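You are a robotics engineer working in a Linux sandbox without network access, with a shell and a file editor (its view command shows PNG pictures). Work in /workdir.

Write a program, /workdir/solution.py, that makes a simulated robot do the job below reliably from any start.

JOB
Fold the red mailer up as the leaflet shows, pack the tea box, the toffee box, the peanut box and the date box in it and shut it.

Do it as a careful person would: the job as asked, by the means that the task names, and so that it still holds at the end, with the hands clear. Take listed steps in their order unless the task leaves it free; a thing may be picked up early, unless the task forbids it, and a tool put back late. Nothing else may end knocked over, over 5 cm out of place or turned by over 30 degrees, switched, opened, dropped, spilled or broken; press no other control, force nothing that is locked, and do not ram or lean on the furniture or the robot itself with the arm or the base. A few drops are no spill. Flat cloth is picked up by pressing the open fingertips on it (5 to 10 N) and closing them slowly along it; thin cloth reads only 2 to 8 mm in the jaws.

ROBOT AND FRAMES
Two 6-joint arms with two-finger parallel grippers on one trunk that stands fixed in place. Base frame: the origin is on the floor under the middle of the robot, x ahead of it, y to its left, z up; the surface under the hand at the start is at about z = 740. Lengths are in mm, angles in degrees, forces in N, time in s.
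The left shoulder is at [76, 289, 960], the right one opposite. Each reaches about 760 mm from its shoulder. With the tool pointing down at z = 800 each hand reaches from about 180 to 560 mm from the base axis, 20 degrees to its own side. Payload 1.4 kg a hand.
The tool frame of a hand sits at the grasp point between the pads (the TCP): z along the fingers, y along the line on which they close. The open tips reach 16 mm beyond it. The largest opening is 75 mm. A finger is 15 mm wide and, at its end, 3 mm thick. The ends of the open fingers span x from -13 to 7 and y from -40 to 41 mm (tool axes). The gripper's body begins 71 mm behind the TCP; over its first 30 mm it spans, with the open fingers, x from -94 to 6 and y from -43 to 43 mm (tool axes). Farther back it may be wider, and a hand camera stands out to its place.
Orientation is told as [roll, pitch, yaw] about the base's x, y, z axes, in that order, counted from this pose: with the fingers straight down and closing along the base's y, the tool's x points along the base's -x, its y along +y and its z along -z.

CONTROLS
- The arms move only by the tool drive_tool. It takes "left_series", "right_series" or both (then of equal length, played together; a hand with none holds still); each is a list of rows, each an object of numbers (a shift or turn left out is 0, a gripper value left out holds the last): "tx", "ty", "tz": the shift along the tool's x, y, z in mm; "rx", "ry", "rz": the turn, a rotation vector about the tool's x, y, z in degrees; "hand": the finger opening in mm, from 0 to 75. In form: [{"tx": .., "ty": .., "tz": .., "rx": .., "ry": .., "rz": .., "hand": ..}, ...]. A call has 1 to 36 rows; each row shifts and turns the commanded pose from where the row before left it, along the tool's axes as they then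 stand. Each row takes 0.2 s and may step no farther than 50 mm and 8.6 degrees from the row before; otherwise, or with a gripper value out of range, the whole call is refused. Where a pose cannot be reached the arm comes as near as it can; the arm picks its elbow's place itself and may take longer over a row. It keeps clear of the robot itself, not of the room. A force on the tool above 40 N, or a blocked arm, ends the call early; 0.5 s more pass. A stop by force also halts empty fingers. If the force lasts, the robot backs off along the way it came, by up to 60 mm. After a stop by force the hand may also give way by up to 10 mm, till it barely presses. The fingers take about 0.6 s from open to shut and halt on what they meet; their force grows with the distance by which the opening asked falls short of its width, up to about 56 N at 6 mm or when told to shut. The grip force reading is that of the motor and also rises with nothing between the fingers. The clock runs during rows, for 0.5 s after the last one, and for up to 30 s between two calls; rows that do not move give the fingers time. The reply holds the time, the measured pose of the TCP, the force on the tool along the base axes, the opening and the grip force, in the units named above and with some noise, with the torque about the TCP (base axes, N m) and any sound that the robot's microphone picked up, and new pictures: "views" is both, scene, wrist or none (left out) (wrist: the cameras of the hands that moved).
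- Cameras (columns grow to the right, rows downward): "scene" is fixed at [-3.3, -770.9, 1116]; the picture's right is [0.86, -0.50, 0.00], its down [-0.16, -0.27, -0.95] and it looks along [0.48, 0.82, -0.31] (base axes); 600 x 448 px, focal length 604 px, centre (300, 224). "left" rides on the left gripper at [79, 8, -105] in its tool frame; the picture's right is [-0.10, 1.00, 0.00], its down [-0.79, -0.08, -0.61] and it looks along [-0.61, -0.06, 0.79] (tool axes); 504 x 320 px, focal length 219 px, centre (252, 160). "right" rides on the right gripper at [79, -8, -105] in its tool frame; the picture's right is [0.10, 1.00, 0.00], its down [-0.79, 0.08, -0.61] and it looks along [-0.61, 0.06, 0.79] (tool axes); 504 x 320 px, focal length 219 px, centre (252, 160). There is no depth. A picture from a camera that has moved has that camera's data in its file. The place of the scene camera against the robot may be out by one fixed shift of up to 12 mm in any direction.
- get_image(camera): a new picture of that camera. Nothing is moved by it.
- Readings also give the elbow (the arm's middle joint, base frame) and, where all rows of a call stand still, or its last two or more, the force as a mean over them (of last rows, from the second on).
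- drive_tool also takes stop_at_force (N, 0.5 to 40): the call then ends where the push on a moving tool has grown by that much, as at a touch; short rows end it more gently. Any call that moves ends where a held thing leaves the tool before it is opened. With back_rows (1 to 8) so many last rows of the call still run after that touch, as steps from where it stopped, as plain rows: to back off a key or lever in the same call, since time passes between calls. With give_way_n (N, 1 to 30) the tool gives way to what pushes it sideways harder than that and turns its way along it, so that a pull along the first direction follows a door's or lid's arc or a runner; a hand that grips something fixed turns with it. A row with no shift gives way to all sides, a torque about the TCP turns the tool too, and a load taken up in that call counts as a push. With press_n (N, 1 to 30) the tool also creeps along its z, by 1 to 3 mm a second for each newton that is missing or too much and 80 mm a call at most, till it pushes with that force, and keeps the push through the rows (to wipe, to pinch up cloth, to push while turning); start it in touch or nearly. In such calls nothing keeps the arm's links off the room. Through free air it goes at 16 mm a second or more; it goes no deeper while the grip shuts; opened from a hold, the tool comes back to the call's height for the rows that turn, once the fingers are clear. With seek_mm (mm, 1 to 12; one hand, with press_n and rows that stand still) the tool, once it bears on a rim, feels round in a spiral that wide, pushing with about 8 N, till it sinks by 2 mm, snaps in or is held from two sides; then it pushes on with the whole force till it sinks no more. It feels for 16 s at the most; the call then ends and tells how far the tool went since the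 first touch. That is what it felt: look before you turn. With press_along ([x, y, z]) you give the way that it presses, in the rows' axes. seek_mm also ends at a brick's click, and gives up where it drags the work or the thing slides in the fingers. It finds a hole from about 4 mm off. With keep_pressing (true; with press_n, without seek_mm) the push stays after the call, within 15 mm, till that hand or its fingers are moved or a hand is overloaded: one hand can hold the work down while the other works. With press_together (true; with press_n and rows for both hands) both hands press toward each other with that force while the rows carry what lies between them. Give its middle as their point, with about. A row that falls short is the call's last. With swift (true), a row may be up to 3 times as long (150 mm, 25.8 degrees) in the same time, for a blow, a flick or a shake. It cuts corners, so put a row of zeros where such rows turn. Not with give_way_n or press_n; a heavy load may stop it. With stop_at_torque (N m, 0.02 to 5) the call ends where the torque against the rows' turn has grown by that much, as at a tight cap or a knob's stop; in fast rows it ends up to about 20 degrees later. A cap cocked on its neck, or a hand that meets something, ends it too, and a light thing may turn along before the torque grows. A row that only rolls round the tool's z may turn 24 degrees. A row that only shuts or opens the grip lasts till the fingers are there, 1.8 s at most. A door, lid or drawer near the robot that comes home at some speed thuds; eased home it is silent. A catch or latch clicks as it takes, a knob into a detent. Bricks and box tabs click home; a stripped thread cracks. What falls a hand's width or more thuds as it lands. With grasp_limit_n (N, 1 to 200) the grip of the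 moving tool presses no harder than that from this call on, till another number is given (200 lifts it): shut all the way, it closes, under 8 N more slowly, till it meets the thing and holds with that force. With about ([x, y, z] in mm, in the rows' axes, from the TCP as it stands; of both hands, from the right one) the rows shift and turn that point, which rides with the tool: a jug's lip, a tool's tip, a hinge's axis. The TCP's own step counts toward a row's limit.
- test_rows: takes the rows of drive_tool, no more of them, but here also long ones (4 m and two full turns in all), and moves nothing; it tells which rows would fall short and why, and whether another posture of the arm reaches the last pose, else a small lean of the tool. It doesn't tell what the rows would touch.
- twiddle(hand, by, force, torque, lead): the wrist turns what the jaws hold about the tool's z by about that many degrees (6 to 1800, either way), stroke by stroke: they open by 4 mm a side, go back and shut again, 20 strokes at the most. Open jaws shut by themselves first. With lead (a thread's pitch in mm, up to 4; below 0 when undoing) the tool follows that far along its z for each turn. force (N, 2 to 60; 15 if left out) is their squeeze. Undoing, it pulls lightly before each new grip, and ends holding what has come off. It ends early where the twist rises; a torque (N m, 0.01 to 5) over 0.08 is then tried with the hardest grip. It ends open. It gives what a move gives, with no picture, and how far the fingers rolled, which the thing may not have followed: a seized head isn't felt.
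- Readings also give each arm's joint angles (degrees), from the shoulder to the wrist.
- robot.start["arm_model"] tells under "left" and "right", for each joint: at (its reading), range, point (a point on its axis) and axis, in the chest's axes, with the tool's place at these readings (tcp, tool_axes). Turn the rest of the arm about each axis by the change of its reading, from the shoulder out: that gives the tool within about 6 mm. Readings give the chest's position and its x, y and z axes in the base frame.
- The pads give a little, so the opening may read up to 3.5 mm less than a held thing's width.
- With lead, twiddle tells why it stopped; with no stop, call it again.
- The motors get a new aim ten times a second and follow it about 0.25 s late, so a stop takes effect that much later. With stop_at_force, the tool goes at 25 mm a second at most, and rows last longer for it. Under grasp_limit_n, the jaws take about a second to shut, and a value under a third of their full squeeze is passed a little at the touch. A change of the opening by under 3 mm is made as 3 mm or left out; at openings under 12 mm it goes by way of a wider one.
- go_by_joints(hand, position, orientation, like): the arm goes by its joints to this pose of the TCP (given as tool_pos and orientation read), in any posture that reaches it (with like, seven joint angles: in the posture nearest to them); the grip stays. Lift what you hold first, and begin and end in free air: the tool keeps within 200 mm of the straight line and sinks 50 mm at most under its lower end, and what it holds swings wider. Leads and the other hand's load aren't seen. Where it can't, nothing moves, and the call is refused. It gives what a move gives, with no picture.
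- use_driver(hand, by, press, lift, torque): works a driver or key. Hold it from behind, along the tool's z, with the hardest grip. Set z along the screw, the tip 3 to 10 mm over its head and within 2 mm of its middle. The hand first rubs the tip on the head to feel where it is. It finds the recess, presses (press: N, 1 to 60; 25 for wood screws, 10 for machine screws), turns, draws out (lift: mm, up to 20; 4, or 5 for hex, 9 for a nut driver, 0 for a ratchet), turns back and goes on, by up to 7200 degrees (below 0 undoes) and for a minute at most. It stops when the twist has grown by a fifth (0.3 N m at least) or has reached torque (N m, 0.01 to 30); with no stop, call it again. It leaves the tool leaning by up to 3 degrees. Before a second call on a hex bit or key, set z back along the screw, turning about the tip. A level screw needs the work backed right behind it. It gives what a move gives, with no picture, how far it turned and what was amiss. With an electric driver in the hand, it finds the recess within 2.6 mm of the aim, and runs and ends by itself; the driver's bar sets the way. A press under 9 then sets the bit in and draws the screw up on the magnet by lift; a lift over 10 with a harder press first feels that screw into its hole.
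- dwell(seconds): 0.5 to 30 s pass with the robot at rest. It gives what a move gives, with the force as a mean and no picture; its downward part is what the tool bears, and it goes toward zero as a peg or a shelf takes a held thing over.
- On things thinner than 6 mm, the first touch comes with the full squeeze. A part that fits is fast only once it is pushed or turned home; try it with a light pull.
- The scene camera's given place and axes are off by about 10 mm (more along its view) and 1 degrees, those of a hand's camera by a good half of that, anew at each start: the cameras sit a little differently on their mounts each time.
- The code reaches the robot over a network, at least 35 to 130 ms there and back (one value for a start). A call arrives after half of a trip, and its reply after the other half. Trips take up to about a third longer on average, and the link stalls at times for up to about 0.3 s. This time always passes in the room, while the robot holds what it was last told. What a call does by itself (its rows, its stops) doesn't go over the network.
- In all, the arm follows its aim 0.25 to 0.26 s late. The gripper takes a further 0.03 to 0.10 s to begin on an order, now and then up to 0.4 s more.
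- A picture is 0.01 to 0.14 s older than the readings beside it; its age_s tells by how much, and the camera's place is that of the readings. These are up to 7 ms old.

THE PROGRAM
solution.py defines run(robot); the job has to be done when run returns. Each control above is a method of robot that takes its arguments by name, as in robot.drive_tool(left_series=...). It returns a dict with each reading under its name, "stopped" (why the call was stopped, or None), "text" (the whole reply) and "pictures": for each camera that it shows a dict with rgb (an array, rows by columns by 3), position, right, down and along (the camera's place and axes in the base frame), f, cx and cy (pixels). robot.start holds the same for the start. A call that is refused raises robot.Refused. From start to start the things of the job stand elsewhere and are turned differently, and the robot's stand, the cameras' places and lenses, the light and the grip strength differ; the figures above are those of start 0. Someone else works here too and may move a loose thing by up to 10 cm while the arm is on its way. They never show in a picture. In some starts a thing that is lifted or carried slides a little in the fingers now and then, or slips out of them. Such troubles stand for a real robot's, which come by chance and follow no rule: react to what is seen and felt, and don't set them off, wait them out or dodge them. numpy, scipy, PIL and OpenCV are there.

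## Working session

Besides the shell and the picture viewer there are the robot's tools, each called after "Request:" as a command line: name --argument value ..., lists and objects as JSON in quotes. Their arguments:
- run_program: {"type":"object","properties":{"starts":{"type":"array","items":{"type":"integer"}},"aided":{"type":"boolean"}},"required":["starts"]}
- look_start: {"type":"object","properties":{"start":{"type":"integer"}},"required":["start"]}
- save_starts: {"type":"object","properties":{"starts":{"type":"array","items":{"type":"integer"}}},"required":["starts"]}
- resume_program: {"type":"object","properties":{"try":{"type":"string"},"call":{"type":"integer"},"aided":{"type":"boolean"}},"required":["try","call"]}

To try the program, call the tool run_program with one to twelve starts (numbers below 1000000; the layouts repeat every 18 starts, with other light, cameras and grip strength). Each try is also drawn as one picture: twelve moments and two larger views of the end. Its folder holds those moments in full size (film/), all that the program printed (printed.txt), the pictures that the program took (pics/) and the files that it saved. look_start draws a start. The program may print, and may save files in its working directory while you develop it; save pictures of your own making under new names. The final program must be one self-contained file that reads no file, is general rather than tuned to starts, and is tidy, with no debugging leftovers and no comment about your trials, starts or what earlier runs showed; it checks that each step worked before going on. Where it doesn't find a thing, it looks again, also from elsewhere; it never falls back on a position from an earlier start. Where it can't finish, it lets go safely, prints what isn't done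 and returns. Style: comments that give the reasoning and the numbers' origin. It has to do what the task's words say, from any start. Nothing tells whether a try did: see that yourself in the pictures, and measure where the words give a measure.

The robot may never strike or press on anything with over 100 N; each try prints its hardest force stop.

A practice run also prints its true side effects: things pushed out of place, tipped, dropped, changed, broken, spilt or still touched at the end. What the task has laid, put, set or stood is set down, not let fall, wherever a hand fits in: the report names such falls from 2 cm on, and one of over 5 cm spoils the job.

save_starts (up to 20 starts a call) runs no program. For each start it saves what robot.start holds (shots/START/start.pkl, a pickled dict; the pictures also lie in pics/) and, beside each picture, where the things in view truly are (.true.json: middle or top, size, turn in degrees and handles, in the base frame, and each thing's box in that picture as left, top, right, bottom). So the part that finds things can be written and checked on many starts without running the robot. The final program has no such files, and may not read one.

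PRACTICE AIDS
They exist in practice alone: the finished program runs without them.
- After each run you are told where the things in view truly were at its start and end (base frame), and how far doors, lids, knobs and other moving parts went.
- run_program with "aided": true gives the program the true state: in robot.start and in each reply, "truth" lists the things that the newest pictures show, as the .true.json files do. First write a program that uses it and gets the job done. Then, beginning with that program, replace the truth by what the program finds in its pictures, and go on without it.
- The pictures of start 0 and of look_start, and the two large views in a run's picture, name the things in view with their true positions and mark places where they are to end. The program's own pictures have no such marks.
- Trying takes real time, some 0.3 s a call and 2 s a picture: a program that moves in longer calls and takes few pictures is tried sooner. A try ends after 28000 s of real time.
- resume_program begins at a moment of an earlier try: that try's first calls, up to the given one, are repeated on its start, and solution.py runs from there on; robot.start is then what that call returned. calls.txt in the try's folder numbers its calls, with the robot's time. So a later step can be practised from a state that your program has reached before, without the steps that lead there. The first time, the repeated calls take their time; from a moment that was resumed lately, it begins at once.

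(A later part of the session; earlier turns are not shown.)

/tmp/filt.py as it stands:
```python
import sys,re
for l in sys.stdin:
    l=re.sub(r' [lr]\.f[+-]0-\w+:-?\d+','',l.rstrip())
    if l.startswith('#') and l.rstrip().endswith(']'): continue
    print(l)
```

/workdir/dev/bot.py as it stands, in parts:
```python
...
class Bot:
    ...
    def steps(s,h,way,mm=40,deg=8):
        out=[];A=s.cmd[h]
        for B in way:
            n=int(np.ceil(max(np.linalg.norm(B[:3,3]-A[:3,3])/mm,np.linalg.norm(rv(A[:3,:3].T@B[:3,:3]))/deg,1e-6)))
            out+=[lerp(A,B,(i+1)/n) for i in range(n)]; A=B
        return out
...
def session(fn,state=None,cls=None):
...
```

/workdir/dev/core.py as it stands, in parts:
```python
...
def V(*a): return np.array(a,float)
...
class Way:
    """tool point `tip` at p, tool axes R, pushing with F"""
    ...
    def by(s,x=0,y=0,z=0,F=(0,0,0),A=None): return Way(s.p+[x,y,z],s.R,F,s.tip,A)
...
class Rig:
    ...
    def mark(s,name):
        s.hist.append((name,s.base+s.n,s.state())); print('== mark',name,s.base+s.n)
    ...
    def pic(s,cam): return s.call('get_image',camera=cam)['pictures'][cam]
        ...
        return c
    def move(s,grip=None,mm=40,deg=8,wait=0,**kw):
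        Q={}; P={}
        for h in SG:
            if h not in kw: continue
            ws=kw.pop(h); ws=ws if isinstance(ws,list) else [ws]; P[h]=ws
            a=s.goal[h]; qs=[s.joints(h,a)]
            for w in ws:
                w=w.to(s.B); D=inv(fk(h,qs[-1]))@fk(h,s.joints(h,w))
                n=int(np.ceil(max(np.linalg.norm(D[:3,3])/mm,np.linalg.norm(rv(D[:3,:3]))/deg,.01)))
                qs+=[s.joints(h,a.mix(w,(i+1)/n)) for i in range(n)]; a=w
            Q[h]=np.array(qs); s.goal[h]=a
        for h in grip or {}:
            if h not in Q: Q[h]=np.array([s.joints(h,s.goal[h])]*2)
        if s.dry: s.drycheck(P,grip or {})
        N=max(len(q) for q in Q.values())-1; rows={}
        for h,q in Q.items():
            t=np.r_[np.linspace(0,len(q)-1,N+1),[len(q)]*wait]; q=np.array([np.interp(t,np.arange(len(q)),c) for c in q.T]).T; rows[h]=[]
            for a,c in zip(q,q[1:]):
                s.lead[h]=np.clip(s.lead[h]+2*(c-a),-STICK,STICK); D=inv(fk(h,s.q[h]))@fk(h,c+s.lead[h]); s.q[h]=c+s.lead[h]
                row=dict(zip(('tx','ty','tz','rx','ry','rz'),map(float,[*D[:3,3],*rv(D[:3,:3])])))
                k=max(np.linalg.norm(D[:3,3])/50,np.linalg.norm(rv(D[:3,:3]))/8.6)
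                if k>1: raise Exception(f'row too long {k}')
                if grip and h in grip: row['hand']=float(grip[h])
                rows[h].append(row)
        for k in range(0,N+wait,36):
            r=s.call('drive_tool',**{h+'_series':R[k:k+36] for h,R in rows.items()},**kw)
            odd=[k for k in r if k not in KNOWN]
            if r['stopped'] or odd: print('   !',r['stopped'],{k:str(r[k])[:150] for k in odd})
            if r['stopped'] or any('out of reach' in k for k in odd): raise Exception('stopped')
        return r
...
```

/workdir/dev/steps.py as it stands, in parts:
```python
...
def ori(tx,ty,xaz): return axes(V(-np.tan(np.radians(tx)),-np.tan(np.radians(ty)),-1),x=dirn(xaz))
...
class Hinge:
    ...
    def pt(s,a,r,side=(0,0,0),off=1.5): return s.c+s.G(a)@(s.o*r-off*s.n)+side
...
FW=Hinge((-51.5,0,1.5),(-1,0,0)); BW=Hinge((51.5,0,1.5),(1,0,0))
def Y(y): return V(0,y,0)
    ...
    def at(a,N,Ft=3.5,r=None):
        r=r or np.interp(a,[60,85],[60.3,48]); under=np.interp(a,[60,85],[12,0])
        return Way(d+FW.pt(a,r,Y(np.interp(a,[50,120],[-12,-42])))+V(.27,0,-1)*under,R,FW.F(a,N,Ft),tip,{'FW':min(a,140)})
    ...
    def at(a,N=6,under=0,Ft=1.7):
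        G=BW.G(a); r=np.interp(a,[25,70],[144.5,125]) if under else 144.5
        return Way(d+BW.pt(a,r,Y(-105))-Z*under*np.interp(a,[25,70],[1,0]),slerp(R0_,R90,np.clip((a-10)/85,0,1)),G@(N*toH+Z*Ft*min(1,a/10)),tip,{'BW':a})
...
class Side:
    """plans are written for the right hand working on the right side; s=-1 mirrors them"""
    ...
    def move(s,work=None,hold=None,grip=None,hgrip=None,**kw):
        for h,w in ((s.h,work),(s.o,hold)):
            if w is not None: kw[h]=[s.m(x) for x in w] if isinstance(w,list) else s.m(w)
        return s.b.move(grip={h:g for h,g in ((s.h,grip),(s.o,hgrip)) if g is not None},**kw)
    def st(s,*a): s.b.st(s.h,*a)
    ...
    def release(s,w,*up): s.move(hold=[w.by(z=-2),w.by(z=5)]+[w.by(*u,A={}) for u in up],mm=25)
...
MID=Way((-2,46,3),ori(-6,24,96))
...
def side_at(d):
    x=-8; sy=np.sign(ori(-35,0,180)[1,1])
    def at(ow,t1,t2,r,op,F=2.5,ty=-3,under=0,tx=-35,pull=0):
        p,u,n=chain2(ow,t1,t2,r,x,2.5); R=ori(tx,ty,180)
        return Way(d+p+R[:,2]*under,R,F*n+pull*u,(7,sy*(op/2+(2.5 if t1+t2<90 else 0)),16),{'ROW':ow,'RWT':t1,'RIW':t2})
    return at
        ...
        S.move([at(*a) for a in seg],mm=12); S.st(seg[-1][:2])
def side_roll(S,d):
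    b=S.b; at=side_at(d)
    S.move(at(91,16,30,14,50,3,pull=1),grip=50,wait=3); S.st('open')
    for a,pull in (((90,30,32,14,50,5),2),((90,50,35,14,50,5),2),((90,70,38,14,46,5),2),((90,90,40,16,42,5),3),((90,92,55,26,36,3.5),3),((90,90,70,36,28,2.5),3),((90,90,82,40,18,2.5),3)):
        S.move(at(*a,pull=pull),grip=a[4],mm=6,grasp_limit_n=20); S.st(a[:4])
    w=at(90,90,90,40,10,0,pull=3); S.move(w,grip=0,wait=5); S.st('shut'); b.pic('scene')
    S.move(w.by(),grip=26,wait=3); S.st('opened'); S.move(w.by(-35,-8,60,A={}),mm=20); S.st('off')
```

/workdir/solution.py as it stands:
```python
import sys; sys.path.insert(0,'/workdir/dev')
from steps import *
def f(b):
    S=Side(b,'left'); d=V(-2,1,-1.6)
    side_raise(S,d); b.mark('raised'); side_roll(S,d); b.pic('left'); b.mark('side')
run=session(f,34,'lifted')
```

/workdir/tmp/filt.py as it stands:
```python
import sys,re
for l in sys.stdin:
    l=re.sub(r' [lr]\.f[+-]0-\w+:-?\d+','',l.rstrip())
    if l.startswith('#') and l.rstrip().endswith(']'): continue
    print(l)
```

```bash
cd /workdir && python3 - <<'E'
s=open('dev/steps.py').read()
i=s.index('def side_roll')
s=s[:i]+'''def side_roll(S,d):
    b=S.b; at=side_at(d)
    S.move(at(91,16,30,14,46,2,pull=0),grip=46,wait=3); S.st('open')
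    for a,pull in (((90,30,35,22,46,3),1.5),((90,50,38,22,46,3),2),((90,70,40,22,46,3),2),((90,90,40,22,46,3),3),((90,105,42,24,40,3),3),((90,105,52,28,34,3),3),((90,98,67,34,26,2.5),3),((90,93,80,40,18,2.5),3)):
        S.move(at(*a,pull=pull),grip=a[4],mm=6,grasp_limit_n=20); S.st(a[:4],'LWT','LIW')
    b.mark('rolled')
    w=at(90,90,90,40,10,0,pull=3); S.move(w,grip=0,wait=5); S.st('shut'); b.mark('shut')
    for F in (10,20,30): S.move(at(90,90,90,40,10,0,pull=F),wait=2); S.st(F,'LWT','LIW')
    S.move(w.by()); S.move(grip=26,wait=3); S.st('opened','LWT','LIW'); S.move(w.by(-35,-8,60,A={}),mm=20); S.st('off')
'''
open('dev/steps.py','w').write(s)
open('solution.py','w').write('''import sys; sys.path.insert(0,'/workdir/dev')
from steps import *
def f(b):
    S=Side(b,'left'); d=V(-2,1,-1.6)
    side_roll(S,d); b.pic('left'); b.mark('side')
run=session(f,35,'raised')
''')
E
./dry | python3 tmp/filt.py | tail -3
```

```text
# {'LOW': 90, 'LWT': 90, 'LIW': 90} [-10.  83.  21.] l.f-2-LWT:-4 l.f-1-LIW:-5 r.f+3-FW:-7
Exception row too long 1.044389182260248 ['f:5', 'side_roll:166', 'move:84', 'move:99']
dry time 12
```

Request:
resume_program --try "035_start17" --call 103 --aided true

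```text
start 17: the program ran to its end; ended at 256 s after 10 calls; force stops 0; side effects: favour is still touched; favour left side is still touched; favour left inner is still touched; picture: runs/036_start17/film.png
truly, at the start (base frame, mm): red mailer middle [432.0, 25.0, 741.0], turned -90.0 degrees; tea box middle [442.0, 459.0, 749.0], turned -10.0 degrees; red mailer inside top [436.0, 25.0, 743.0], turned -90.0 degrees; toffee box middle [561.0, 333.0, 749.0], turned 17.0 degrees; peanut box middle [483.0, -364.0, 749.0], turned -113.0 degrees; date box middle [665.0, -302.0, 749.0], turned 169.0 degrees; red mailer left front ear middle [352.0, 137.0, 741.0], turned to -0.0 degrees (shut 90.0, open 0.0); red mailer front wall middle [351.0, 25.0, 741.0], turned to 0.0 degrees (shut 90.0, open 0.0); red mailer left outer wall middle [433.0, 149.0, 741.0], turned to -0.0 degrees (shut 90.0, open 0.0); red mailer left wall top middle [433.0, 182.0, 741.0], turned to -0.0 degrees (shut 90.0, open 0.0); red mailer left inner wall middle [433.0, 215.0, 741.0], turned to -0.0 degrees (shut 90.0, open 0.0); red mailer left back ear middle [513.0, 137.0, 741.0], turned to 0.0 degrees (shut 90.0, open 0.0); red mailer right front ear middle [351.0, -88.0, 741.0], turned to -0.0 degrees (shut 90.0, open 0.0); red mailer back wall middle [514.0, 24.0, 741.0], turned to -0.0 degrees (shut 90.0, open 0.0); red mailer right outer wall middle [432.0, -99.0, 741.0], turned to -0.0 degrees (shut 90.0, open 0.0); red mailer left lid wing middle [595.0, 128.0, 741.0], turned to 0.0 degrees (shut 90.0, open 0.0)
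truly, at the end (base frame, mm): red mailer middle [412.0, 7.0, 741.0], turned -90.0 degrees; tea box middle [442.0, 459.0, 749.0], turned -10.0 degrees; red mailer inside top [416.0, 7.0, 743.0], turned -90.0 degrees; toffee box middle [561.0, 333.0, 749.0], turned 17.0 degrees; peanut box middle [483.0, -364.0, 749.0], turned -113.0 degrees; date box middle [665.0, -302.0, 749.0], turned 169.0 degrees; red mailer left front ear middle [378.0, 97.0, 774.0], turned to 89.5 degrees (shut 90.0, open 0.0); red mailer left inner wall middle [412.0, 94.0, 775.0], turned to 110.4 degrees (shut 90.0, open 0.0); red mailer left outer wall middle [412.0, 100.0, 772.0], turned to 89.9 degrees (shut 90.0, open 0.0); red mailer left wall top middle [412.0, 97.0, 804.0], turned to 69.6 degrees (shut 90.0, open 0.0); red mailer right front ear middle [377.0, -83.0, 774.0], turned to 88.7 degrees (shut 90.0, open 0.0); red mailer left back ear middle [447.0, 97.0, 774.0], turned to 89.7 degrees (shut 90.0, open 0.0); red mailer right back ear middle [446.0, -87.0, 774.0], turned to 80.3 degrees (shut 90.0, open 0.0); red mailer right outer wall middle [411.0, -117.0, 742.0], turned to 0.0 degrees (shut 90.0, open 0.0); red mailer front wall middle [355.0, 7.0, 771.0], turned to 80.4 degrees (shut 90.0, open 0.0); red mailer back wall middle [469.0, 7.0, 772.0], turned to 80.0 degrees (shut 90.0, open 0.0)
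truly, parts that move: red mailer left front ear turns from 90 (shut) to 0 (open) degrees: -0 at the start, -3.7 to 152.9 on the way, 89.5 at the end; red mailer front wall turns from 90 (shut) to 0 (open) degrees: 0 at the start, 0 to 136.5 on the way, 80.4 at the end; red mailer left outer wall turns from 90 (shut) to 0 (open) degrees: -0 at the start, -0.3 to 92.9 on the way, 89.9 at the end; red mailer left wall top turns from 90 (shut) to 0 (open) degrees: -0 at the start, -0 to 77.6 on the way, 69.6 at the end; red mailer left inner wall turns from 90 (shut) to 0 (open) degrees: -0 at the start, -0 to 110.4 on the way, 110.4 at the end; red mailer left back ear turns from 90 (shut) to 0 (open) degrees: 0 at the start, -6.7 to 146.9 on the way, 89.7 at the end; red mailer right front ear turns from 90 (shut) to 0 (open) degrees: -0 at the start, -3.7 to 155.3 on the way, 88.7 at the end; red mailer back wall turns from 90 (shut) to 0 (open) degrees: -0 at the start, -0.1 to 90.3 on the way, 80 at the end
```

```bash
cd /workdir && ./o
```

```text
104 open l [-7.6 76.8 81. ] F [-0.1 -0.9 -1.7] op46 [412, 7, 741] -90.0  BW=80 FW=80 LBE=95 LFE=95 LID=1 LIW=31 LLW=2 LOW=91 LWT=14 RBE=80 RFE=89 RLW=1 TF=-1
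105 (90, 30, 35, 22) l [-8.3 69.7 78.7] F [-0.3 -2.3 -1.6] op46 [412, 7, 741] -90.0  LBE=106 LFE=107 LIW=35 LOW=93 LWT=18
106 (90, 50, 38, 22) l [-8.6 64.9 69.2] F [-0.4 -1.8 -2.4] op46 [412, 7, 741] -90.0  LIW=38 LWT=42
107 (90, 70, 40, 22) l [-8.5 66.8 59. ] F [-0.5 -1.  -3. ] op46 [412, 7, 741] -90.0  LBE=102 LFE=103 LIW=36 LWT=71
108 (90, 90, 40, 22) l [-9.1 65.  48.8] F [-0.2  0.2 -3.5] op46 [412, 7, 741] -90.0  LBE=89 LFE=89 LIW=47 LOW=87 LWT=78
109 (90, 105, 42, 24) l [-9.7 70.9 39.6] F [-0.3  1.  -3.6] op40 [412, 7, 741] -90.0  LIW=70 LOW=88 LWT=76
110 (90, 105, 52, 28) l [-11.1  74.8  31.3] F [-0.9  2.  -1.6] op33 [412, 7, 741] -90.0  LIW=86 LWT=74
111 (90, 98, 67, 34) l [-12.7  77.4  23.5] F [-0.9  2.  -0.8] op27 [412, 7, 741] -90.0  LIW=95 LOW=89 LWT=72
112 (90, 93, 80, 40) l [-13.8  81.5  17.3] F [-0.6  2.3 -1. ] op19 [412, 7, 741] -90.0  LIW=102 LWT=72
== mark rolled 112
113 shut l [-14.3  83.8  17.8] F [ 0.7 -0.  -3.1] op9 [412, 7, 741] -90.0  LBE=90 LFE=90 LIW=110 LOW=90 LWT=70
== mark shut 113
Exception row too long 1.044389182260248 ['f:5', 'side_roll:166', 'move:84', 'move:99']
== mark end 113
```

```bash
cd /workdir && cat dev/geo.py && cat dev/plan.py && cat dev/kin.py
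```

```text
"""offline model: mailer panels (frame: x toward lid, y left, z=0 table), hands, arms; distances and drawing"""
import numpy as np, cv2
from kin import *
from scipy.spatial import ConvexHull
def _p(uv,s): return np.array([(v,s*u) for u,v in uv],float)
def _sym(uv): return np.vstack([_p(uv,1),_p(uv,-1)[::-1]])
PAN={'base':(None,None,None,_sym([(93,-51.5),(93,51.5)])),
 'FW':('base',(-51.5,0),(0,1),_sym([(90,-111.8),(90,-51.5)])),
 'BW':('base',(51.5,0),(0,-1),_sym([(90,51.5),(90,112.4)])),
 'LID':('BW',(112.4,0),(0,-1),_sym([(82,112.4),(82,212)])),
 'TF':('LID',(212,0),(0,-1),_sym([(76,212),(76,248),(73,257),(67,263.5),(58,266.6)]))}
for n,s in (('L',1),('R',-1)):
    ear=[(90,55),(131,55),(135,59),(135,95),(110,109.7),(90,110.3)]
    PAN[n+'FE']=('FW',(0,90*s),(s,0),_p([(u,-v) for u,v in ear],s))
    PAN[n+'BE']=('BW',(0,90*s),(s,0),_p(ear,s))
    PAN[n+'OW']=('base',(0,93.25*s),(s,0),_p([(93.25,-53),(154.4,-53),(154.4,53),(93.25,53)],s))
    PAN[n+'WT']=(n+'OW',(0,154.4*s),(s,0),_p([(154.4,-49.3),(161.1,-49),(161.1,49),(154.4,49.3)],s))
    PAN[n+'IW']=(n+'WT',(0,161.1*s),(s,0),_p([(161.1,-49),(218,-46),(218,46),(161.1,49)],s))
    PAN[n+'LW']=('LID',(0,82*s),(s,0),_p([(82,113),(93,117),(102,122.5),(112,131.5),(122,143.5),(132,157),(132,186.5),(82,204)],s))
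def frames(A):
    F={'base':np.eye(4)}
    for k,(par,piv,ax,_) in PAN.items():
        if par:
            c=np.r_[piv,1.5]; R=Rv(np.r_[ax,0.]*A.get(k,0)); F[k]=F[par]@T(R,c-R@c)
    return F
def xf(M,P): return np.asarray(P)@M[:3,:3].T+M[:3,3]
def boxpts(x,y,z): return np.array([(a,b,c) for a in x for b in y for c in z],float)
def cyl(a,b,r,n=10):
    a=np.array(a,float);b=np.array(b,float); d=unit(b-a); u=unit(np.cross(d,[.3,.5,.8])); v=np.cross(d,u)
    t=np.arange(n)*2*np.pi/n; c=r*(np.cos(t)[:,None]*u+np.sin(t)[:,None]*v); return np.vstack([a+c,b+c])
LEV=[(16,-3,2.5),(-10,-23,8),(-30,-43,14.5),(-42,-63,19),(-50,-92,21),(-62,-92,21)]
def handparts(h,w):
    P={}
    for s in (1,-1):
        for i,(a,b) in enumerate(zip(LEV,LEV[1:])):
            P[f'f{"+" if s>0 else "-"}{i}']=np.array([(x,s*(w/2+t),z) for z,x0,th in (a,b) for x in (7,x0) for t in (0,th)],float)
    P['body']=boxpts((-94,7),(-43,43),(-62,-100))
    P['wrist']=cyl((-44,0,-100),(-44,0,-166),31)
    P['cam']=boxpts((74,106),(8*SG[h]-15,8*SG[h]+15),(-103,-135))
    P['stalk']=boxpts((-10,80),(-12,12),(-112,-135))
    return P
def armparts(h,M):
    q,_=ik(h,M); F=chain(h,q)
    return {'j5':xf(F[4],cyl((0,0,-30),(0,0,40),32)),'j5m':xf(F[3],cyl((-60,0,74),(60,0,74),33)),'j4':xf(F[3],cyl((0,-40,0),(0,40,0),34)),
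      'fore':xf(F[2],cyl((-55,0,20),(-60,0,245),33)),'upper':xf(F[1],cyl((0,0,0),(0,0,264),40))}
def solids(h,M,w,B,arm=True):
    S={k:xf(M,p) for k,p in handparts(h,w).items()}
    if arm: S.update({k:xf(inv(B),p) for k,p in armparts(h,B@M).items()})
    return S
def panels(A):
    F=frames(A); return {k:xf(F[k],np.vstack([np.c_[PAN[k][3],np.full(len(PAN[k][3]),z)] for z in (0,3)])) for k in PAN}
def dist(P,Q):
    """distance of two convex point sets (Frank-Wolfe GJK), negative = depth"""
    D=(P[:,None]-Q[None]).reshape(-1,3); H=ConvexHull(D); e=H.equations[:,3].max()
    return e   # lower bound when apart, exact depth when overlapping
def near(S1,S2,lim=8,skip=()):
    out={}
    for a,P in S1.items():
        for b,Q in S2.items():
            if b in skip or (P.min(0)-Q.max(0)).max()>lim or (Q.min(0)-P.max(0)).max()>lim: continue
            d=dist(P,Q)
            if d<lim: out[a,b]=d
    return out
def world(B):
    return {'plat':xf(inv(B),boxpts((-200,140),(-400,400),(600,893))),'post':xf(inv(B),boxpts((-60,60),(-60,60),(893,1500)))}
def check(B,A,hands,lim=5,arms=25):
    S={h:solids(h,M,w,B) for h,(M,w) in hands.items()}; Pn=panels(A); msg=[]
    for h in S:
        m=margin(h,B@hands[h][0])
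        if m<4: msg.append(f'{h[0]}:LIM{ik(h,B@hands[h][0])[0].round()}')
        best={}
        for (a,b),d in {**near(S[h],Pn,lim),**near(S[h],world(B),20)}.items():
            if d<best.get(b,(99,))[0]: best[b]=(d,a)
        msg+=[f'{h[0]}.{a}-{b}:{d:.0f}' for b,(d,a) in best.items()]
        z=min((P[:,2].min(),k) for k,P in S[h].items() if k[-1]!='0')
        if z[0]<lim: msg.append(f'{h[0]}.{z[1]}-table:{z[0]:.0f}')
    if len(S)==2:
        n=near(S['left'],S['right'],arms)
        if n: k=min(n,key=n.get); msg.append(f'ARMS {k[0]}-{k[1]}:{n[k]:.0f}')
    return ' '.join(msg)
def draw(B,A,hands,views=((200,25),(270,5),(180,89)),size=330,scale=0.6,centre=(0,0,90),title=''):
    sol=[(P,(200,50,50)) for P in panels(A).values()]
    for h,(M,w) in hands.items(): sol+=[(P,(90,140,230) if h=='left' else (90,200,110)) for P in solids(h,M,w,B).values()]
    ims=[]
    for az,el in views:
        d=rz(az)@ry(-el)@[1.,0,0]; r=rz(az+90)@[1.,0,0]; u=np.cross(d,r)
        im=np.full((size,size,3),255,'u1'); Z=np.full((size,size),-1e9,'f4'); yy,xx=np.mgrid[:size,:size]
        for P,col in sol:
            Q=(P-centre)@np.array([r*scale,-u*scale,d*scale]).T+[size/2,size/2,0]; H=ConvexHull(Q)
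            for sx,eq in zip(H.simplices,H.equations):
                if eq[2]<0.02: continue
                m=np.zeros((size,size),'u1'); cv2.fillConvexPoly(m,(Q[sx,:2]*16).astype('i4'),1,shift=4); i=np.nonzero(m)
                z=np.minimum(-(eq[0]*i[1]+eq[1]*i[0]+eq[3])/eq[2],Q[sx,2].max()); k=z>Z[i]; j=(i[0][k],i[1][k]); Z[j]=z[k]
                im[j]=np.array(col)*(0.55+0.45*abs(eq[:3]@unit([.4,-.5,.77])))
        ims.append(im)
    im=np.hstack(ims); cv2.putText(im,title,(4,14),0,.45,(0,0,0)); return im
def sheet(ims,cols=2,path='/workdir/tmp/m.png'):
    ims=list(ims)+[0*ims[0]+255]*(-len(ims)%cols)
    cv2.imwrite(path,np.vstack([np.hstack(ims[i:i+cols]) for i in range(0,len(ims),cols)])[...,::-1])
def clearance(B,As,h,M,w,other=None,skip=(),lim=30):
    """least clearance (capped) of a hand to panels in the states As, platform, table, joint limits and the other arm"""
    S=solids(h,M,w,B); c={'lim':margin(h,B@M)*2}
    for A in As:
        for (a,b),d in near(S,panels(A),lim).items():
            if b in skip and a[0]=='f' and a[-1]=='0': continue
            c[a+'-'+b]=min(d,c.get(a+'-'+b,99))
    for (a,b),d in near(S,world(B),lim).items(): c[a+'-'+b]=d
    for k,P in S.items():
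        if k[-1]!='0': c[k+'-table']=P[:,2].min()-(18 if k[0]!='f' else -5)
    for o in other or []:
        for (a,b),d in near(S,solids('left' if h=='right' else 'right',*o,B),lim+15).items(): c[a+'-o.'+b]=min(d-15,c.get(a+'-o.'+b,99))
    return sorted((round(v),k) for k,v in c.items())[:4]
def search(f,x0,sd,n=150,seed=0):
    rng=np.random.default_rng(seed); x=np.array(x0,float); sc=lambda c:-np.log(sum(np.exp(-min(v,40)/4) for v,_ in c))*4; best=f(x)
    for i in range(n):
        y=x+np.array(sd)*rng.normal(size=len(x))*(1-i/n*.8)*(rng.random(len(x))<.6); c=f(y)
        if c and sc(c)>sc(best): x,best=y,c
    return x.round(),best
"""fast clearance of hands to panels / each other / room, and a small optimiser"""
import numpy as np, functools, cv2
from core import *
import geo
from scipy.spatial import ConvexHull
def _edges(P,step=9):
    H=ConvexHull(P); E=set()
    for i,(sx,nb) in enumerate(zip(H.simplices,H.neighbors)):
        for k in range(3):
            if abs(H.equations[i,:3]@H.equations[nb[k],:3])<.999: E.add(tuple(sorted(np.delete(sx,k))))
    return np.unique(np.vstack([np.linspace(P[a],P[b],int(np.linalg.norm(P[a]-P[b])/step)+2) for a,b in E]).round(1),axis=0)
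def _planes(P): return np.unique(ConvexHull(P).equations.round(3),axis=0)
class Solid:
    def __init__(s,parts,step=12):
        s.names=list(parts); pl=[_planes(P) for P in parts.values()]; s.cut=np.cumsum([0]+[len(p) for p in pl])[:-1]; s.pl=np.vstack(pl).astype('f4')
        pts=[_edges(P,step) for P in parts.values()]; s.pts=np.vstack(pts); s.own=np.repeat(np.arange(len(pts)),[len(p) for p in pts])
    def sd(s,X): return np.maximum.reduceat(X.astype('f4')@s.pl[:,:3].T+s.pl[:,3],s.cut,axis=1)
@functools.lru_cache(None)
def hand(h,w): return Solid(geo.handparts(h,w))
def _grid(poly,step=7):
    out=[np.linspace(a,b,int(np.linalg.norm(a-b)/3)+2) for a,b in zip(poly,np.roll(poly,1,0))]
    g=np.mgrid[-270:270:step*2,-230:230:step*2].reshape(2,-1).T
    out.append(np.array([p for p in g if cv2.pointPolygonTest(poly.astype('f4'),tuple(map(float,p)),False)>0]).reshape(-1,2))
    P=np.vstack(out); return np.c_[P,np.full(len(P),1.5)]
PP={k:_grid(v[3]) for k,v in geo.PAN.items()}; PN=list(PP); POWN=np.repeat(np.arange(len(PP)),[len(p) for p in PP.values()])
@functools.lru_cache(4096)
def _card(items):
    F=geo.frames(dict(items)); return np.vstack([geo.xf(F[k],PP[k]) for k in PP])
def card(A): return _card(tuple(sorted(A.items())))
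def arm(h,M):
    F=chain(h,ik(h,M)[0]); L=lambda f,a,b,n:geo.xf(f,np.linspace(a,b,n))
    return np.vstack([L(F[4],(0,0,-10),(0,0,30),2),L(F[3],(-35,0,74),(35,0,74),4),L(F[3],(0,-15,0),(0,15,0),2),L(F[2],(-55,0,20),(-60,0,245),8)]),36
POSES=[T(rz(a),[410+x,y,740]) for x,y,a in ((0,0,0),(15,15,6),(-15,15,-6),(15,-15,-6),(-15,-15,6))]
def clear(A,hands,touch={},poses=POSES):
    """hands: {h:(Way,opening)}; touch: {h:panels that the fingertips may touch}"""
    c={}; C=card(A); B=poses[0]; W={}; AR={}
    for h,(w,op) in hands.items():
        S=hand(h,int(round(op/3)*3)); M=w.M; X=geo.xf(inv(M),C); k=(np.abs(X[:,1])<100)&(np.abs(X[:,0])<140)&(X[:,2]<50)
        if k.any():
            D=S.sd(X[k])-1.5; own=POWN[k]
            for p in np.unique(own):
                d=D[own==p].min(0)
                if PN[p] in touch.get(h,()):
                    for i,n in enumerate(S.names):
                        if n[0]=='f': d[i]+=12 if n[-1]=='0' else 5
                c[f'{h[0]}.{S.names[d.argmin()]}-{PN[p]}']=d.min()+(10 if PN[p] in ('base','ROW','LOW') and PN[p] not in touch.get(h,()) and A.get(PN[p],0)==0 else 0)
        W[h]=P=geo.xf(M,S.pts); isf=np.array([n[0]=='f' for n in S.names])[S.own]
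        k=S.pts[:,2]<-9; c[h[0]+'.table']=(P[k,2]-np.where(isf[k],-3,12)).min()
        a,r=arm(h,B@M); AR[h]=a=geo.xf(inv(B),a)
        c[h[0]+'.arm-card']=np.sqrt(((a[:8,None]-C[None,::3])**2).sum(2).min())-r
        Pb=geo.xf(B,P); ab=geo.xf(B,a)
        c[h[0]+'.plat']=min(np.maximum(Pb[:,0]-140,Pb[:,2]-893).min(),np.maximum(ab[:,0]-140,ab[:,2]-893).min()-r)-25
        m=[]
        for Bp in poses:
            Wb=w.to(Bp); q,over=ik(h,Wb.M); cq=q+jac(h,q,w.tip)[:3].T@Wb.F/KP if w.F.any() else q
            mm=np.minimum(np.minimum(q,cq)-LIM[:,0],LIM[:,1]-np.maximum(q,cq)); mm[2]=min(q[2],cq[2])-A2-12; m.append(mm-over)
        m=np.min(m,0); c[f'{h[0]}.j{m.argmin()+1}']=(m.min()-4)*3
    if len(hands)==2:
        for h,(w,op) in hands.items():
            S=hand(h,int(round(op/3)*3)); o=OTHER[h]; Mi=inv(w.M)
            D=S.sd(geo.xf(Mi,W[o])).min(0); c[f'{h[0]}.{S.names[D.argmin()]}-hand']=D.min()-12
            c[f'{h[0]}.hand-arm']=S.sd(geo.xf(Mi,AR[o])).min()-36-15
        c['arms']=np.sqrt(((AR['left'][:,None]-AR['right'][None])**2).sum(2).min())-72-20
    return c
def worst(states,n=5):
    c={}
    for i,st in enumerate(states):
        for k,v in clear(*st).items():
            if v<c.get(k,(99,))[0]: c[k]=(v,i)
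    return sorted((round(float(v),1),k,i) for k,(v,i) in c.items())[:n]
def optimise(f,x0,sd,gens=14,pop=24,seed=0,pen=None,cap=25):
    names=list(x0); x=np.array([x0[k] for k in names],float); s=np.array([sd.get(k,0) if isinstance(sd,dict) else sd for k in names],float); rng=np.random.default_rng(seed)
    def sc(y):
        p=dict(zip(names,y)); c=worst(f(**p),10)
        return -np.log(sum(np.exp(-min(v,cap)/3) for v,_,_ in c))*3-(pen(**p) if pen else 0)
    best=(sc(x),x)
    for g in range(gens):
        Y=x+s*rng.normal(size=(pop,len(x))); v=np.array([sc(y) for y in Y]); o=np.argsort(-v)[:pop//4]
        if v[o[0]]>best[0]: best=(v[o[0]],Y[o[0]])
        s=.65*s+.35*np.sqrt(((Y[o]-x)**2).mean(0)); x=Y[o].mean(0)
    if sc(x)>best[0]: best=(sc(x),x)
    p={k:int(round(v)) for k,v in zip(names,best[1])}; print(p,worst(f(**p))); return p
def ori(tx,ty,xaz):
    """hand whose body lies tx deg toward +x and ty deg toward +y of its tip, camera side toward azimuth xaz"""
    return axes(V(-np.tan(np.radians(tx)),-np.tan(np.radians(ty)),-1),x=dirn(xaz))
def show(states,idx=None,**kw):
    geo.sheet([geo.draw(POSES[0],st[0],{h:(w.M,op) for h,(w,op) in st[1].items()},title=str(i),size=260,scale=.55,**kw) for i,st in enumerate(states) if idx is None or i in idx])
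import numpy as np
from scipy.spatial.transform import Rotation as Rot
R0 = np.diag([-1.0, 1.0, -1.0])
def rx(a):
    a=np.radians(a); c,s=np.cos(a),np.sin(a); return np.array([[1,0,0],[0,c,-s],[0,s,c]])
def ry(a):
    a=np.radians(a); c,s=np.cos(a),np.sin(a); return np.array([[c,0,s],[0,1,0],[-s,0,c]])
def rz(a):
    a=np.radians(a); c,s=np.cos(a),np.sin(a); return np.array([[c,-s,0],[s,c,0],[0,0,1]])
def T(R=None,p=None):
    M=np.eye(4)
    if R is not None: M[:3,:3]=R
    if p is not None: M[:3,3]=p
    return M
def inv(M):
    return T(M[:3,:3].T, -M[:3,:3].T@M[:3,3])
def rpy2R(o): return rz(o[2])@ry(o[1])@rx(o[0])@R0
def R2rpy(R): return Rot.from_matrix(R@R0.T).as_euler('xyz',degrees=True)
def rv(R): return Rot.from_matrix(R).as_rotvec(degrees=True)
def Rv(v): return Rot.from_rotvec(v,degrees=True).as_matrix()
def unit(v):
    v=np.asarray(v,float); return v/np.linalg.norm(v)
SG={'left':1,'right':-1}
LIM=np.array([[-148,173],[-88,118],[2,175],[-88,88],[2,178],[-118,118]],float)
L1,L2,A2,L3,L4,OFF=264.0,252.24,13.76,74.0,166.3,44.0
def chain(side,q):
    """frames after each joint"""
    s=SG[side]
    F=[]
    M=T(rz(-s*q[0]),[60,300*s,960]); F.append(M)
    M=M@T(ry(q[1]),[20,0,0]); F.append(M)
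    M=M@T(ry(q[2]),[0,0,L1]); F.append(M)
    M=M@T(ry(q[3]),[-60,0,245]); F.append(M)
    M=M@T(rx(-s*(q[4]-90)),[0,0,L3]); F.append(M)
    M=M@T(rz(-s*q[5])); F.append(M)
    M=M@T(None,[OFF,0,L4]); F.append(M)
    return F
def fk(side,q): return chain(side,q)[-1]
def ik(side,M):
    s=SG[side]; R=M[:3,:3]
    W=M[:3,3]-L4*R[:,2]-OFF*R[:,0]-[60,300*s,960]
    az=np.degrees(np.arctan2(W[1],W[0]))
    Rl=rz(-az)@R; z=Rl[:,2]
    a=np.degrees(np.arcsin(np.clip(-z[1],-1,1)))
    tot=np.degrees(np.arctan2(z[0],z[2]))%360
    E=(ry(tot)@rx(a)).T@Rl
    q6=-s*np.degrees(np.arctan2(E[1,0],E[0,0]))
    r=np.hypot(W[0],W[1])-20-L3*np.sin(np.radians(tot)); h=W[2]-L3*np.cos(np.radians(tot))
    d=np.hypot(r,h)
    c=(d*d-L1*L1-L2*L2)/(2*L1*L2)
    over=max(0,d-L1-L2)
    e=np.arccos(np.clip(c,-1,1))
    q2=np.degrees(np.arctan2(r,h)-np.arctan2(L2*np.sin(e),L1+L2*np.cos(e)))
    q3=np.degrees(e)+A2
    q=np.array([-s*az,q2,q3,tot-q2-q3,90-s*a,q6])
    return q,over
def margin(side,M):
    q,over=ik(side,M)
    m=np.minimum(q-LIM[:,0],LIM[:,1]-q)
    m[2]=min(m[2],q[2]-A2-15)
    return m.min()-over
def q6(r,side):
    q=r[side+'_joint angles']; return np.array(q[:2]+q[3:],float)
def pose(r,side): return T(rpy2R(r[side+'_orientation']),r[side+'_tool_pos'])
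def jac(side,q,tip=(0,0,0)):
    F=chain(side,q); s=SG[side]; p=(F[-1]@np.r_[tip,1])[:3]
    ax=[-s*F[0][:3,2],F[1][:3,1],F[2][:3,1],F[3][:3,1],-s*F[4][:3,0],-s*F[5][:3,2]]
    return np.array([np.r_[np.cross(a,p-f[:3,3]),a] for a,f in zip(ax,F)]).T
```

```bash
cd /workdir && python3 - <<'E'
s=open('dev/core.py').read()
s=s.replace("def move(s,grip=None,mm=40,deg=8,","def move(s,grip=None,mm=40,deg=7.3,")
open('dev/core.py','w').write(s)
open('solution.py','w').write('''import sys; sys.path.insert(0,'/workdir/dev')
from steps import *
def f(b):
    S=Side(b,'left'); R=Side(b,'right'); d=V(-2,1,-1.6); at=side_at(d)
    if b.dry: b.A.update(FW=80,BW=80,RFE=89,RBE=80,LFE=90,LBE=90); b.r['right_opening']=0; b.robot.r['right_opening']=0
    w=at(90,90,90,40,10,0,pull=3); S.move(w,grip=0,wait=5,grasp_limit_n=8); S.st('shut')
    for F in (12,20): S.move(at(90,90,90,40,10,0,pull=F),wait=2); S.st(F,'LWT','LIW')
    S.move(at(90,90,90,40,10,0,pull=15))
    S.release(MID,(0,-20,80)); b.mark('free')
    fw=lambda a,Ft=0: Way(FW.pt(a,48,Y(-70),5),ori(-10,-30,-90),FW.F(a,0,Ft),A={'FW':max(a,80)})
    R.move([fw(60).by(30,-60,70,A={}),fw(60).by(0,-20,20,A={}),fw(60),fw(76)],mm=20); R.st('fw')
    for F in (1,2.5,4): R.move(fw(90,F),mm=6); R.st(F,'FW','LWT')
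    R.move([fw(70),fw(55),fw(55).by(0,-110,30)],mm=15); R.st('fwfree','FW','LWT')
    bw=lambda a,Ft=0: Way(BW.pt(a,45,Y(-70),5),ori(22,-45,-100),BW.F(a,0,Ft),A={'BW':np.clip(a,80,92)})
    s=bw(56); R.move([s.by(-40,-110,30,A={}),s.by(0,-70,10,A={}),s.by(0,-40,0,A={}),s,bw(75)])
    for F in (1,2.5,4): R.move(bw(90,F),mm=6); R.st(F,'BW','LWT')
    R.move([bw(70),bw(56),bw(56).by(0,-80,10)],mm=15); R.st('bwfree','FW','BW','LWT'); b.mark('upright')
    for F in (20,26,32): S.move(at(90,90,90,40,10,0,pull=F),wait=2); S.st(F,'LWT','LIW')
    S.move(w.by()); S.move(grip=26,wait=3); S.st('opened','LWT','LIW','FW','BW')
run=session(f,36,'rolled')
''')
E
./dry | python3 tmp/filt.py | tail -30
```

```text
# {'LOW': 90, 'LWT': 90, 'LIW': 90} [-10.  83.  21.] l.f-2-LWT:-4 l.f-1-LIW:-5
# {'LOW': 90, 'LWT': 90, 'LIW': 90} [-10.  83.  21.] l.f-2-LWT:-4 l.f-1-LIW:-5
# {'LOW': 90, 'LWT': 90, 'LIW': 90} [-10.  83.  21.] l.f-2-LWT:-4 l.f-1-LIW:-5
# {'LOW': 90, 'LWT': 90, 'LIW': 90} [-10.  83.  21.] l.f-2-LWT:-4 l.f-1-LIW:-5
# {} [ -2. -26.  83.] l.f-2-LWT:-4 l.f-1-LIW:-5 ARMS j5m-body:16
# {} [ -49.8 -130.   110.6] l.f-2-LWT:-4 l.f-1-LIW:-5
# {} [-79.8 -90.   60.6] l.f-2-LWT:-4 l.f-1-LIW:-5
# {'FW': 80} [-79.8 -70.   40.6] l.f-2-LWT:-4 l.f-1-LIW:-5
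# {'FW': 80} [-68.  -70.   46.9] l.f-2-LWT:-4 l.f-1-LIW:-5
# {'FW': 90} [-56.5 -70.   49.5] l.f-2-LWT:-4 l.f-1-LIW:-5
# {'FW': 90} [-56.5 -70.   49.5] l.f-2-LWT:-4 l.f-1-LIW:-5
# {'FW': 90} [-56.5 -70.   49.5] l.f-2-LWT:-4 l.f-1-LIW:-5
# {'FW': 80} [-72.6 -70.   44.9] l.f-2-LWT:-4 l.f-1-LIW:-5
# {'FW': 80} [-83.1 -70.   38. ] l.f-2-LWT:-4 l.f-1-LIW:-5
# {} [  40.8 -180.    66. ] l.f-2-LWT:-4 l.f-1-LIW:-5
# {'BW': np.int64(80)} [ 80.8 -70.   36. ] l.f-2-LWT:-4 l.f-1-LIW:-5 r:LIM[ 16.  80.  26.  81.  43. -56.] r.body-RLW:-6
# {'BW': np.int64(80)} [ 68.  -70.   43.7] l.f-2-LWT:-4 l.f-1-LIW:-5 r.body-LID:-2 r.body-RLW:-20 r.body-TF:5
# {'BW': np.int64(90)} [ 56.5 -70.   46.5] l.f-2-LWT:-4 l.f-1-LIW:-5 r.body-RLW:-12
# {'BW': np.int64(90)} [ 56.5 -70.   46.5] l.f-2-LWT:-4 l.f-1-LIW:-5 r.body-RLW:-12
# {'BW': np.int64(90)} [ 56.5 -70.   46.5] l.f-2-LWT:-4 l.f-1-LIW:-5 r.body-RLW:-12
# {'BW': np.int64(80)} [ 71.6 -70.   42.1] l.f-2-LWT:-4 l.f-1-LIW:-5 r.body-RLW:-16 r.body-LID:1
# {'BW': np.int64(80)} [ 80.8 -70.   36. ] l.f-2-LWT:-4 l.f-1-LIW:-5 r:LIM[ 16.  80.  26.  81.  43. -56.] r.body-RLW:-6
dry time 33
```

```bash
cd /workdir && sed -i 's/BW.pt(a,45,Y(-70),5),ori(22,-45,-100)/BW.pt(a,102,Y(-92),4),ori(3,-40,-90)/; s/for F in (1,2.5,4): R.move(bw(90,F)/for F in (1,2,3): R.move(bw(92,F)/' solution.py && ./dry | python3 tmp/filt.py | tail -10
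```

```text
# {'BW': np.int64(80)} [ 81.8 -92.   99. ] l.f-2-LWT:-4 l.f-1-LIW:-5 r.f+2-RLW:-5 r.f+3-TF:-6
# {'BW': np.int64(92)} [ 51.9 -92.  103.6] l.f-2-LWT:-4 l.f-1-LIW:-5 r.f+1-RLW:-6 r.f+3-TF:-4
# {'BW': np.int64(92)} [ 51.9 -92.  103.6] l.f-2-LWT:-4 l.f-1-LIW:-5 r.f+1-RLW:-6 r.f+3-TF:-4
# {'BW': np.int64(92)} [ 51.9 -92.  103.6] l.f-2-LWT:-4 l.f-1-LIW:-5 r.f+1-RLW:-6 r.f+3-TF:-4
# {'BW': np.int64(80)} [ 90.1 -92.   96. ] l.f-2-LWT:-4 l.f-1-LIW:-5 r.f+2-RLW:1 r.f+3-TF:-7
# {'BW': np.int64(80)} [111.9 -92.   83.8] l.f-2-LWT:-4 l.f-1-LIW:-5 r.body-TF:-2
# {'LOW': 90, 'LWT': 90, 'LIW': 90} [-10.  83.  21.] l.f-2-LWT:-4 l.f-1-LIW:-5
# {'LOW': 90, 'LWT': 90, 'LIW': 90} [-10.  83.  21.] l.f-2-LWT:-4 l.f-1-LIW:-5
# {'LOW': 90, 'LWT': 90, 'LIW': 90} [-10.  83.  21.] l.f-2-LWT:-4 l.f-1-LIW:-5
dry time 34
```

```bash
cd /workdir && sed -i 's/BW.pt(a,102,Y(-92),4),ori(3,-40,-90)/BW.pt(a,112,Y(-100),4),ori(12,-38,-95)/; s/s=bw(56)/s=bw(62)/; s/bw(56)/bw(64)/g' solution.py && ./dry | python3 tmp/filt.py | tail -12
```

```text
# {'FW': 90} [-56.5 -70.   49.5] l.f-2-LWT:-4 l.f-1-LIW:-5
# {'FW': 90} [-56.5 -70.   49.5] l.f-2-LWT:-4 l.f-1-LIW:-5
# {'FW': 80} [-72.6 -70.   44.9] l.f-2-LWT:-4 l.f-1-LIW:-5
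# {'FW': 80} [-83.1 -70.   38. ] l.f-2-LWT:-4 l.f-1-LIW:-5
# {} [  67.6 -210.   128.5] l.f-2-LWT:-4 l.f-1-LIW:-5
# {} [ 107.6 -140.    98.5] l.f-2-LWT:-4 l.f-1-LIW:-5
# {'BW': np.int64(80)} [  84.4 -100.   108.6] l.f-2-LWT:-4 l.f-1-LIW:-5 r.f+1-RLW:4
# {'BW': np.int64(92)} [  51.6 -100.   113.6] l.f-2-LWT:-4 l.f-1-LIW:-5
# {'BW': np.int64(92)} [  51.6 -100.   113.6] l.f-2-LWT:-4 l.f-1-LIW:-5
# {'BW': np.int64(92)} [  51.6 -100.   113.6] l.f-2-LWT:-4 l.f-1-LIW:-5
# {'BW': np.int64(80)} [  93.6 -100.   105.4] l.f-2-LWT:-4 l.f-1-LIW:-5
dry time 34
```

Request:
resume_program --try "036_start17" --call 112 --aided true

```text
start 17: the program ran to its end; ended at 284 s after 18 calls; force stops 0; side effects: favour is still touched; favour left side is still touched; favour left inner is still touched; picture: runs/037_start17/film.png
truly, at the start (base frame, mm): red mailer middle [432.0, 25.0, 741.0], turned -90.0 degrees; tea box middle [442.0, 459.0, 749.0], turned -10.0 degrees; red mailer inside top [436.0, 25.0, 743.0], turned -90.0 degrees; toffee box middle [561.0, 333.0, 749.0], turned 17.0 degrees; peanut box middle [483.0, -364.0, 749.0], turned -113.0 degrees; date box middle [665.0, -302.0, 749.0], turned 169.0 degrees; red mailer left front ear middle [352.0, 137.0, 741.0], turned to -0.0 degrees (shut 90.0, open 0.0); red mailer front wall middle [351.0, 25.0, 741.0], turned to 0.0 degrees (shut 90.0, open 0.0); red mailer left outer wall middle [433.0, 149.0, 741.0], turned to -0.0 degrees (shut 90.0, open 0.0); red mailer left wall top middle [433.0, 182.0, 741.0], turned to -0.0 degrees (shut 90.0, open 0.0); red mailer left inner wall middle [433.0, 215.0, 741.0], turned to -0.0 degrees (shut 90.0, open 0.0); red mailer left back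 ear middle [513.0, 137.0, 741.0], turned to 0.0 degrees (shut 90.0, open 0.0); red mailer right front ear middle [351.0, -88.0, 741.0], turned to -0.0 degrees (shut 90.0, open 0.0); red mailer back wall middle [514.0, 24.0, 741.0], turned to -0.0 degrees (shut 90.0, open 0.0); red mailer right outer wall middle [432.0, -99.0, 741.0], turned to -0.0 degrees (shut 90.0, open 0.0); red mailer left lid wing middle [595.0, 128.0, 741.0], turned to 0.0 degrees (shut 90.0, open 0.0)
truly, at the end (base frame, mm): red mailer middle [399.0, 20.0, 741.0], turned -91.0 degrees; tea box middle [442.0, 459.0, 749.0], turned -10.0 degrees; red mailer inside top [403.0, 20.0, 743.0], turned -91.0 degrees; toffee box middle [561.0, 333.0, 749.0], turned 17.0 degrees; peanut box middle [483.0, -364.0, 749.0], turned -113.0 degrees; red mailer left front ear middle [368.0, 111.0, 773.0], turned to 89.6 degrees (shut 90.0, open 0.0); red mailer left outer wall middle [400.0, 114.0, 772.0], turned to 90.1 degrees (shut 90.0, open 0.0); red mailer left inner wall middle [400.0, 107.0, 775.0], turned to 112.9 degrees (shut 90.0, open 0.0); red mailer left wall top middle [400.0, 110.0, 804.0], turned to 67.0 degrees (shut 90.0, open 0.0); red mailer left back ear middle [430.0, 110.0, 771.0], turned to 89.6 degrees (shut 90.0, open 0.0); red mailer front wall middle [344.0, 21.0, 772.0], turned to 83.3 degrees (shut 90.0, open 0.0); red mailer right lid wing middle [450.0, -85.0, 852.0], turned to 1.3 degrees (shut 90.0, open 0.0); red mailer back wall middle [451.0, 20.0, 772.0], turned to 88.5 degrees (shut 90.0, open 0.0); red mailer left lid wing middle [453.0, 124.0, 852.0], turned to 1.4 degrees (shut 90.0, open 0.0); red mailer lid middle [452.0, 20.0, 852.0], turned to 1.3 degrees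 (shut 90.0, open 0.0); red mailer right back ear middle [428.0, -74.0, 771.0], turned to 80.2 degrees (shut 90.0, open 0.0)
truly, parts that move: red mailer left front ear turns from 90 (shut) to 0 (open) degrees: -0 at the start, -0 to 106.8 on the way, 89.6 at the end; red mailer front wall turns from 90 (shut) to 0 (open) degrees: 0 at the start, 0 to 84.1 on the way, 83.3 at the end; red mailer left outer wall turns from 90 (shut) to 0 (open) degrees: -0 at the start, -0 to 92.9 on the way, 90.1 at the end; red mailer left wall top turns from 90 (shut) to 0 (open) degrees: -0 at the start, -0 to 77.6 on the way, 67 at the end; red mailer left inner wall turns from 90 (shut) to 0 (open) degrees: -0 at the start, -0 to 113.9 on the way, 112.9 at the end; red mailer left back ear turns from 90 (shut) to 0 (open) degrees: 0 at the start, 0 to 106 on the way, 89.6 at the end; red mailer right front ear turns from 90 (shut) to 0 (open) degrees: -0 at the start, -0 to 88.7 on the way, 88.6 at the end; red mailer back wall turns from 90 (shut) to 0 (open) degrees: -0 at the start, -0 to 88.5 on the way, 88.5 at the end
```

```bash
cd /workdir && ./o
```

```text
113 shut l [-14.2  82.6  18. ] F [-0.2  0.6 -1.3] op11 [412, 7, 741] -90.0  BW=80 FW=80 LBE=90 LFE=90 LID=1 LIW=107 LLW=2 LOW=90 LWT=70 RBE=80 RFE=89 RLW=1 TF=-1
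114 12 l [-16.9  84.3  14.7] F [-0.3  0.6 -9.9] op11 [412, 7, 741] -90.0  LIW=108 LWT=70
115 20 l [-22.5  87.1   6.6] F [ -2.3   1.5 -13.8] op10 [412, 7, 741] -90.0  LIW=109 LWT=69
== mark free 117
118 fw r [-76.4 -71.5  43.5] F [ 0.1 -1.1  2.5] op0 [399, 18, 742] -91.0  FW=81 LID=0 LIW=114 LWT=66
119 1 r [-66.6 -72.9  45.3] F [ 1.8 -0.1  1.5] op0 [402, 19, 742] -89.0  FW=84 LWT=66
120 2.5 r [-61.8 -73.   46.3] F [ 2.6 -0.   1.7] op0 [404, 20, 742] -88.0 1 FW=84 LWT=66
121 4 r [-54.5 -72.6  48.5] F [ 3.  -0.   1.9] op0 [408, 22, 743] -86.0 1 BW=81 FW=83 LWT=66
122 fwfree r [ -84.5 -179.1   68.5] F [-0.2 -0.5  1. ] op0 [405, 22, 741] -87.0  FW=83 LWT=66
124 1 r [  48.3 -100.7  113.5] F [-1.  -0.2  0.2] op0 [401, 21, 742] -90.0  BW=85 LID=3 LWT=66 RLW=7
125 2 r [  42.7 -100.8  112.9] F [-1.2 -0.4  1. ] op0 [400, 21, 741] -90.0  BW=86 LWT=67
126 3 r [  34.7 -101.4  113. ] F [-1.1 -0.3  1. ] op0 [399, 20, 742] -91.0  BW=88 LIW=113 LWT=67 RLW=7
127 bwfree r [ 104.5 -180.6  114.5] F [-0.5 -0.2  0.7] op0 [399, 20, 741] -91.0  BW=88 FW=83 LID=1 LWT=67 RLW=1
== mark upright 127
128 20 l [-37.9  99.6  -0.2] F [ -0.5   0.5 -14.8] op9 [399, 20, 741] -91.0  LIW=113 LWT=67
129 26 l [-41.5 101.1  -2.4] F [ -1.4   1.  -20.1] op9 [399, 20, 741] -91.0  LIW=113 LWT=67
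   ! None {'left hand out of reach, approached as far as the arm can': "row 1 (row 1: the arm would meet the robot's body; short by 31.0 mm and 6.0 degrees)"}
Exception stopped ['f:18', 'move:84', 'move:106']
== mark end 130
```

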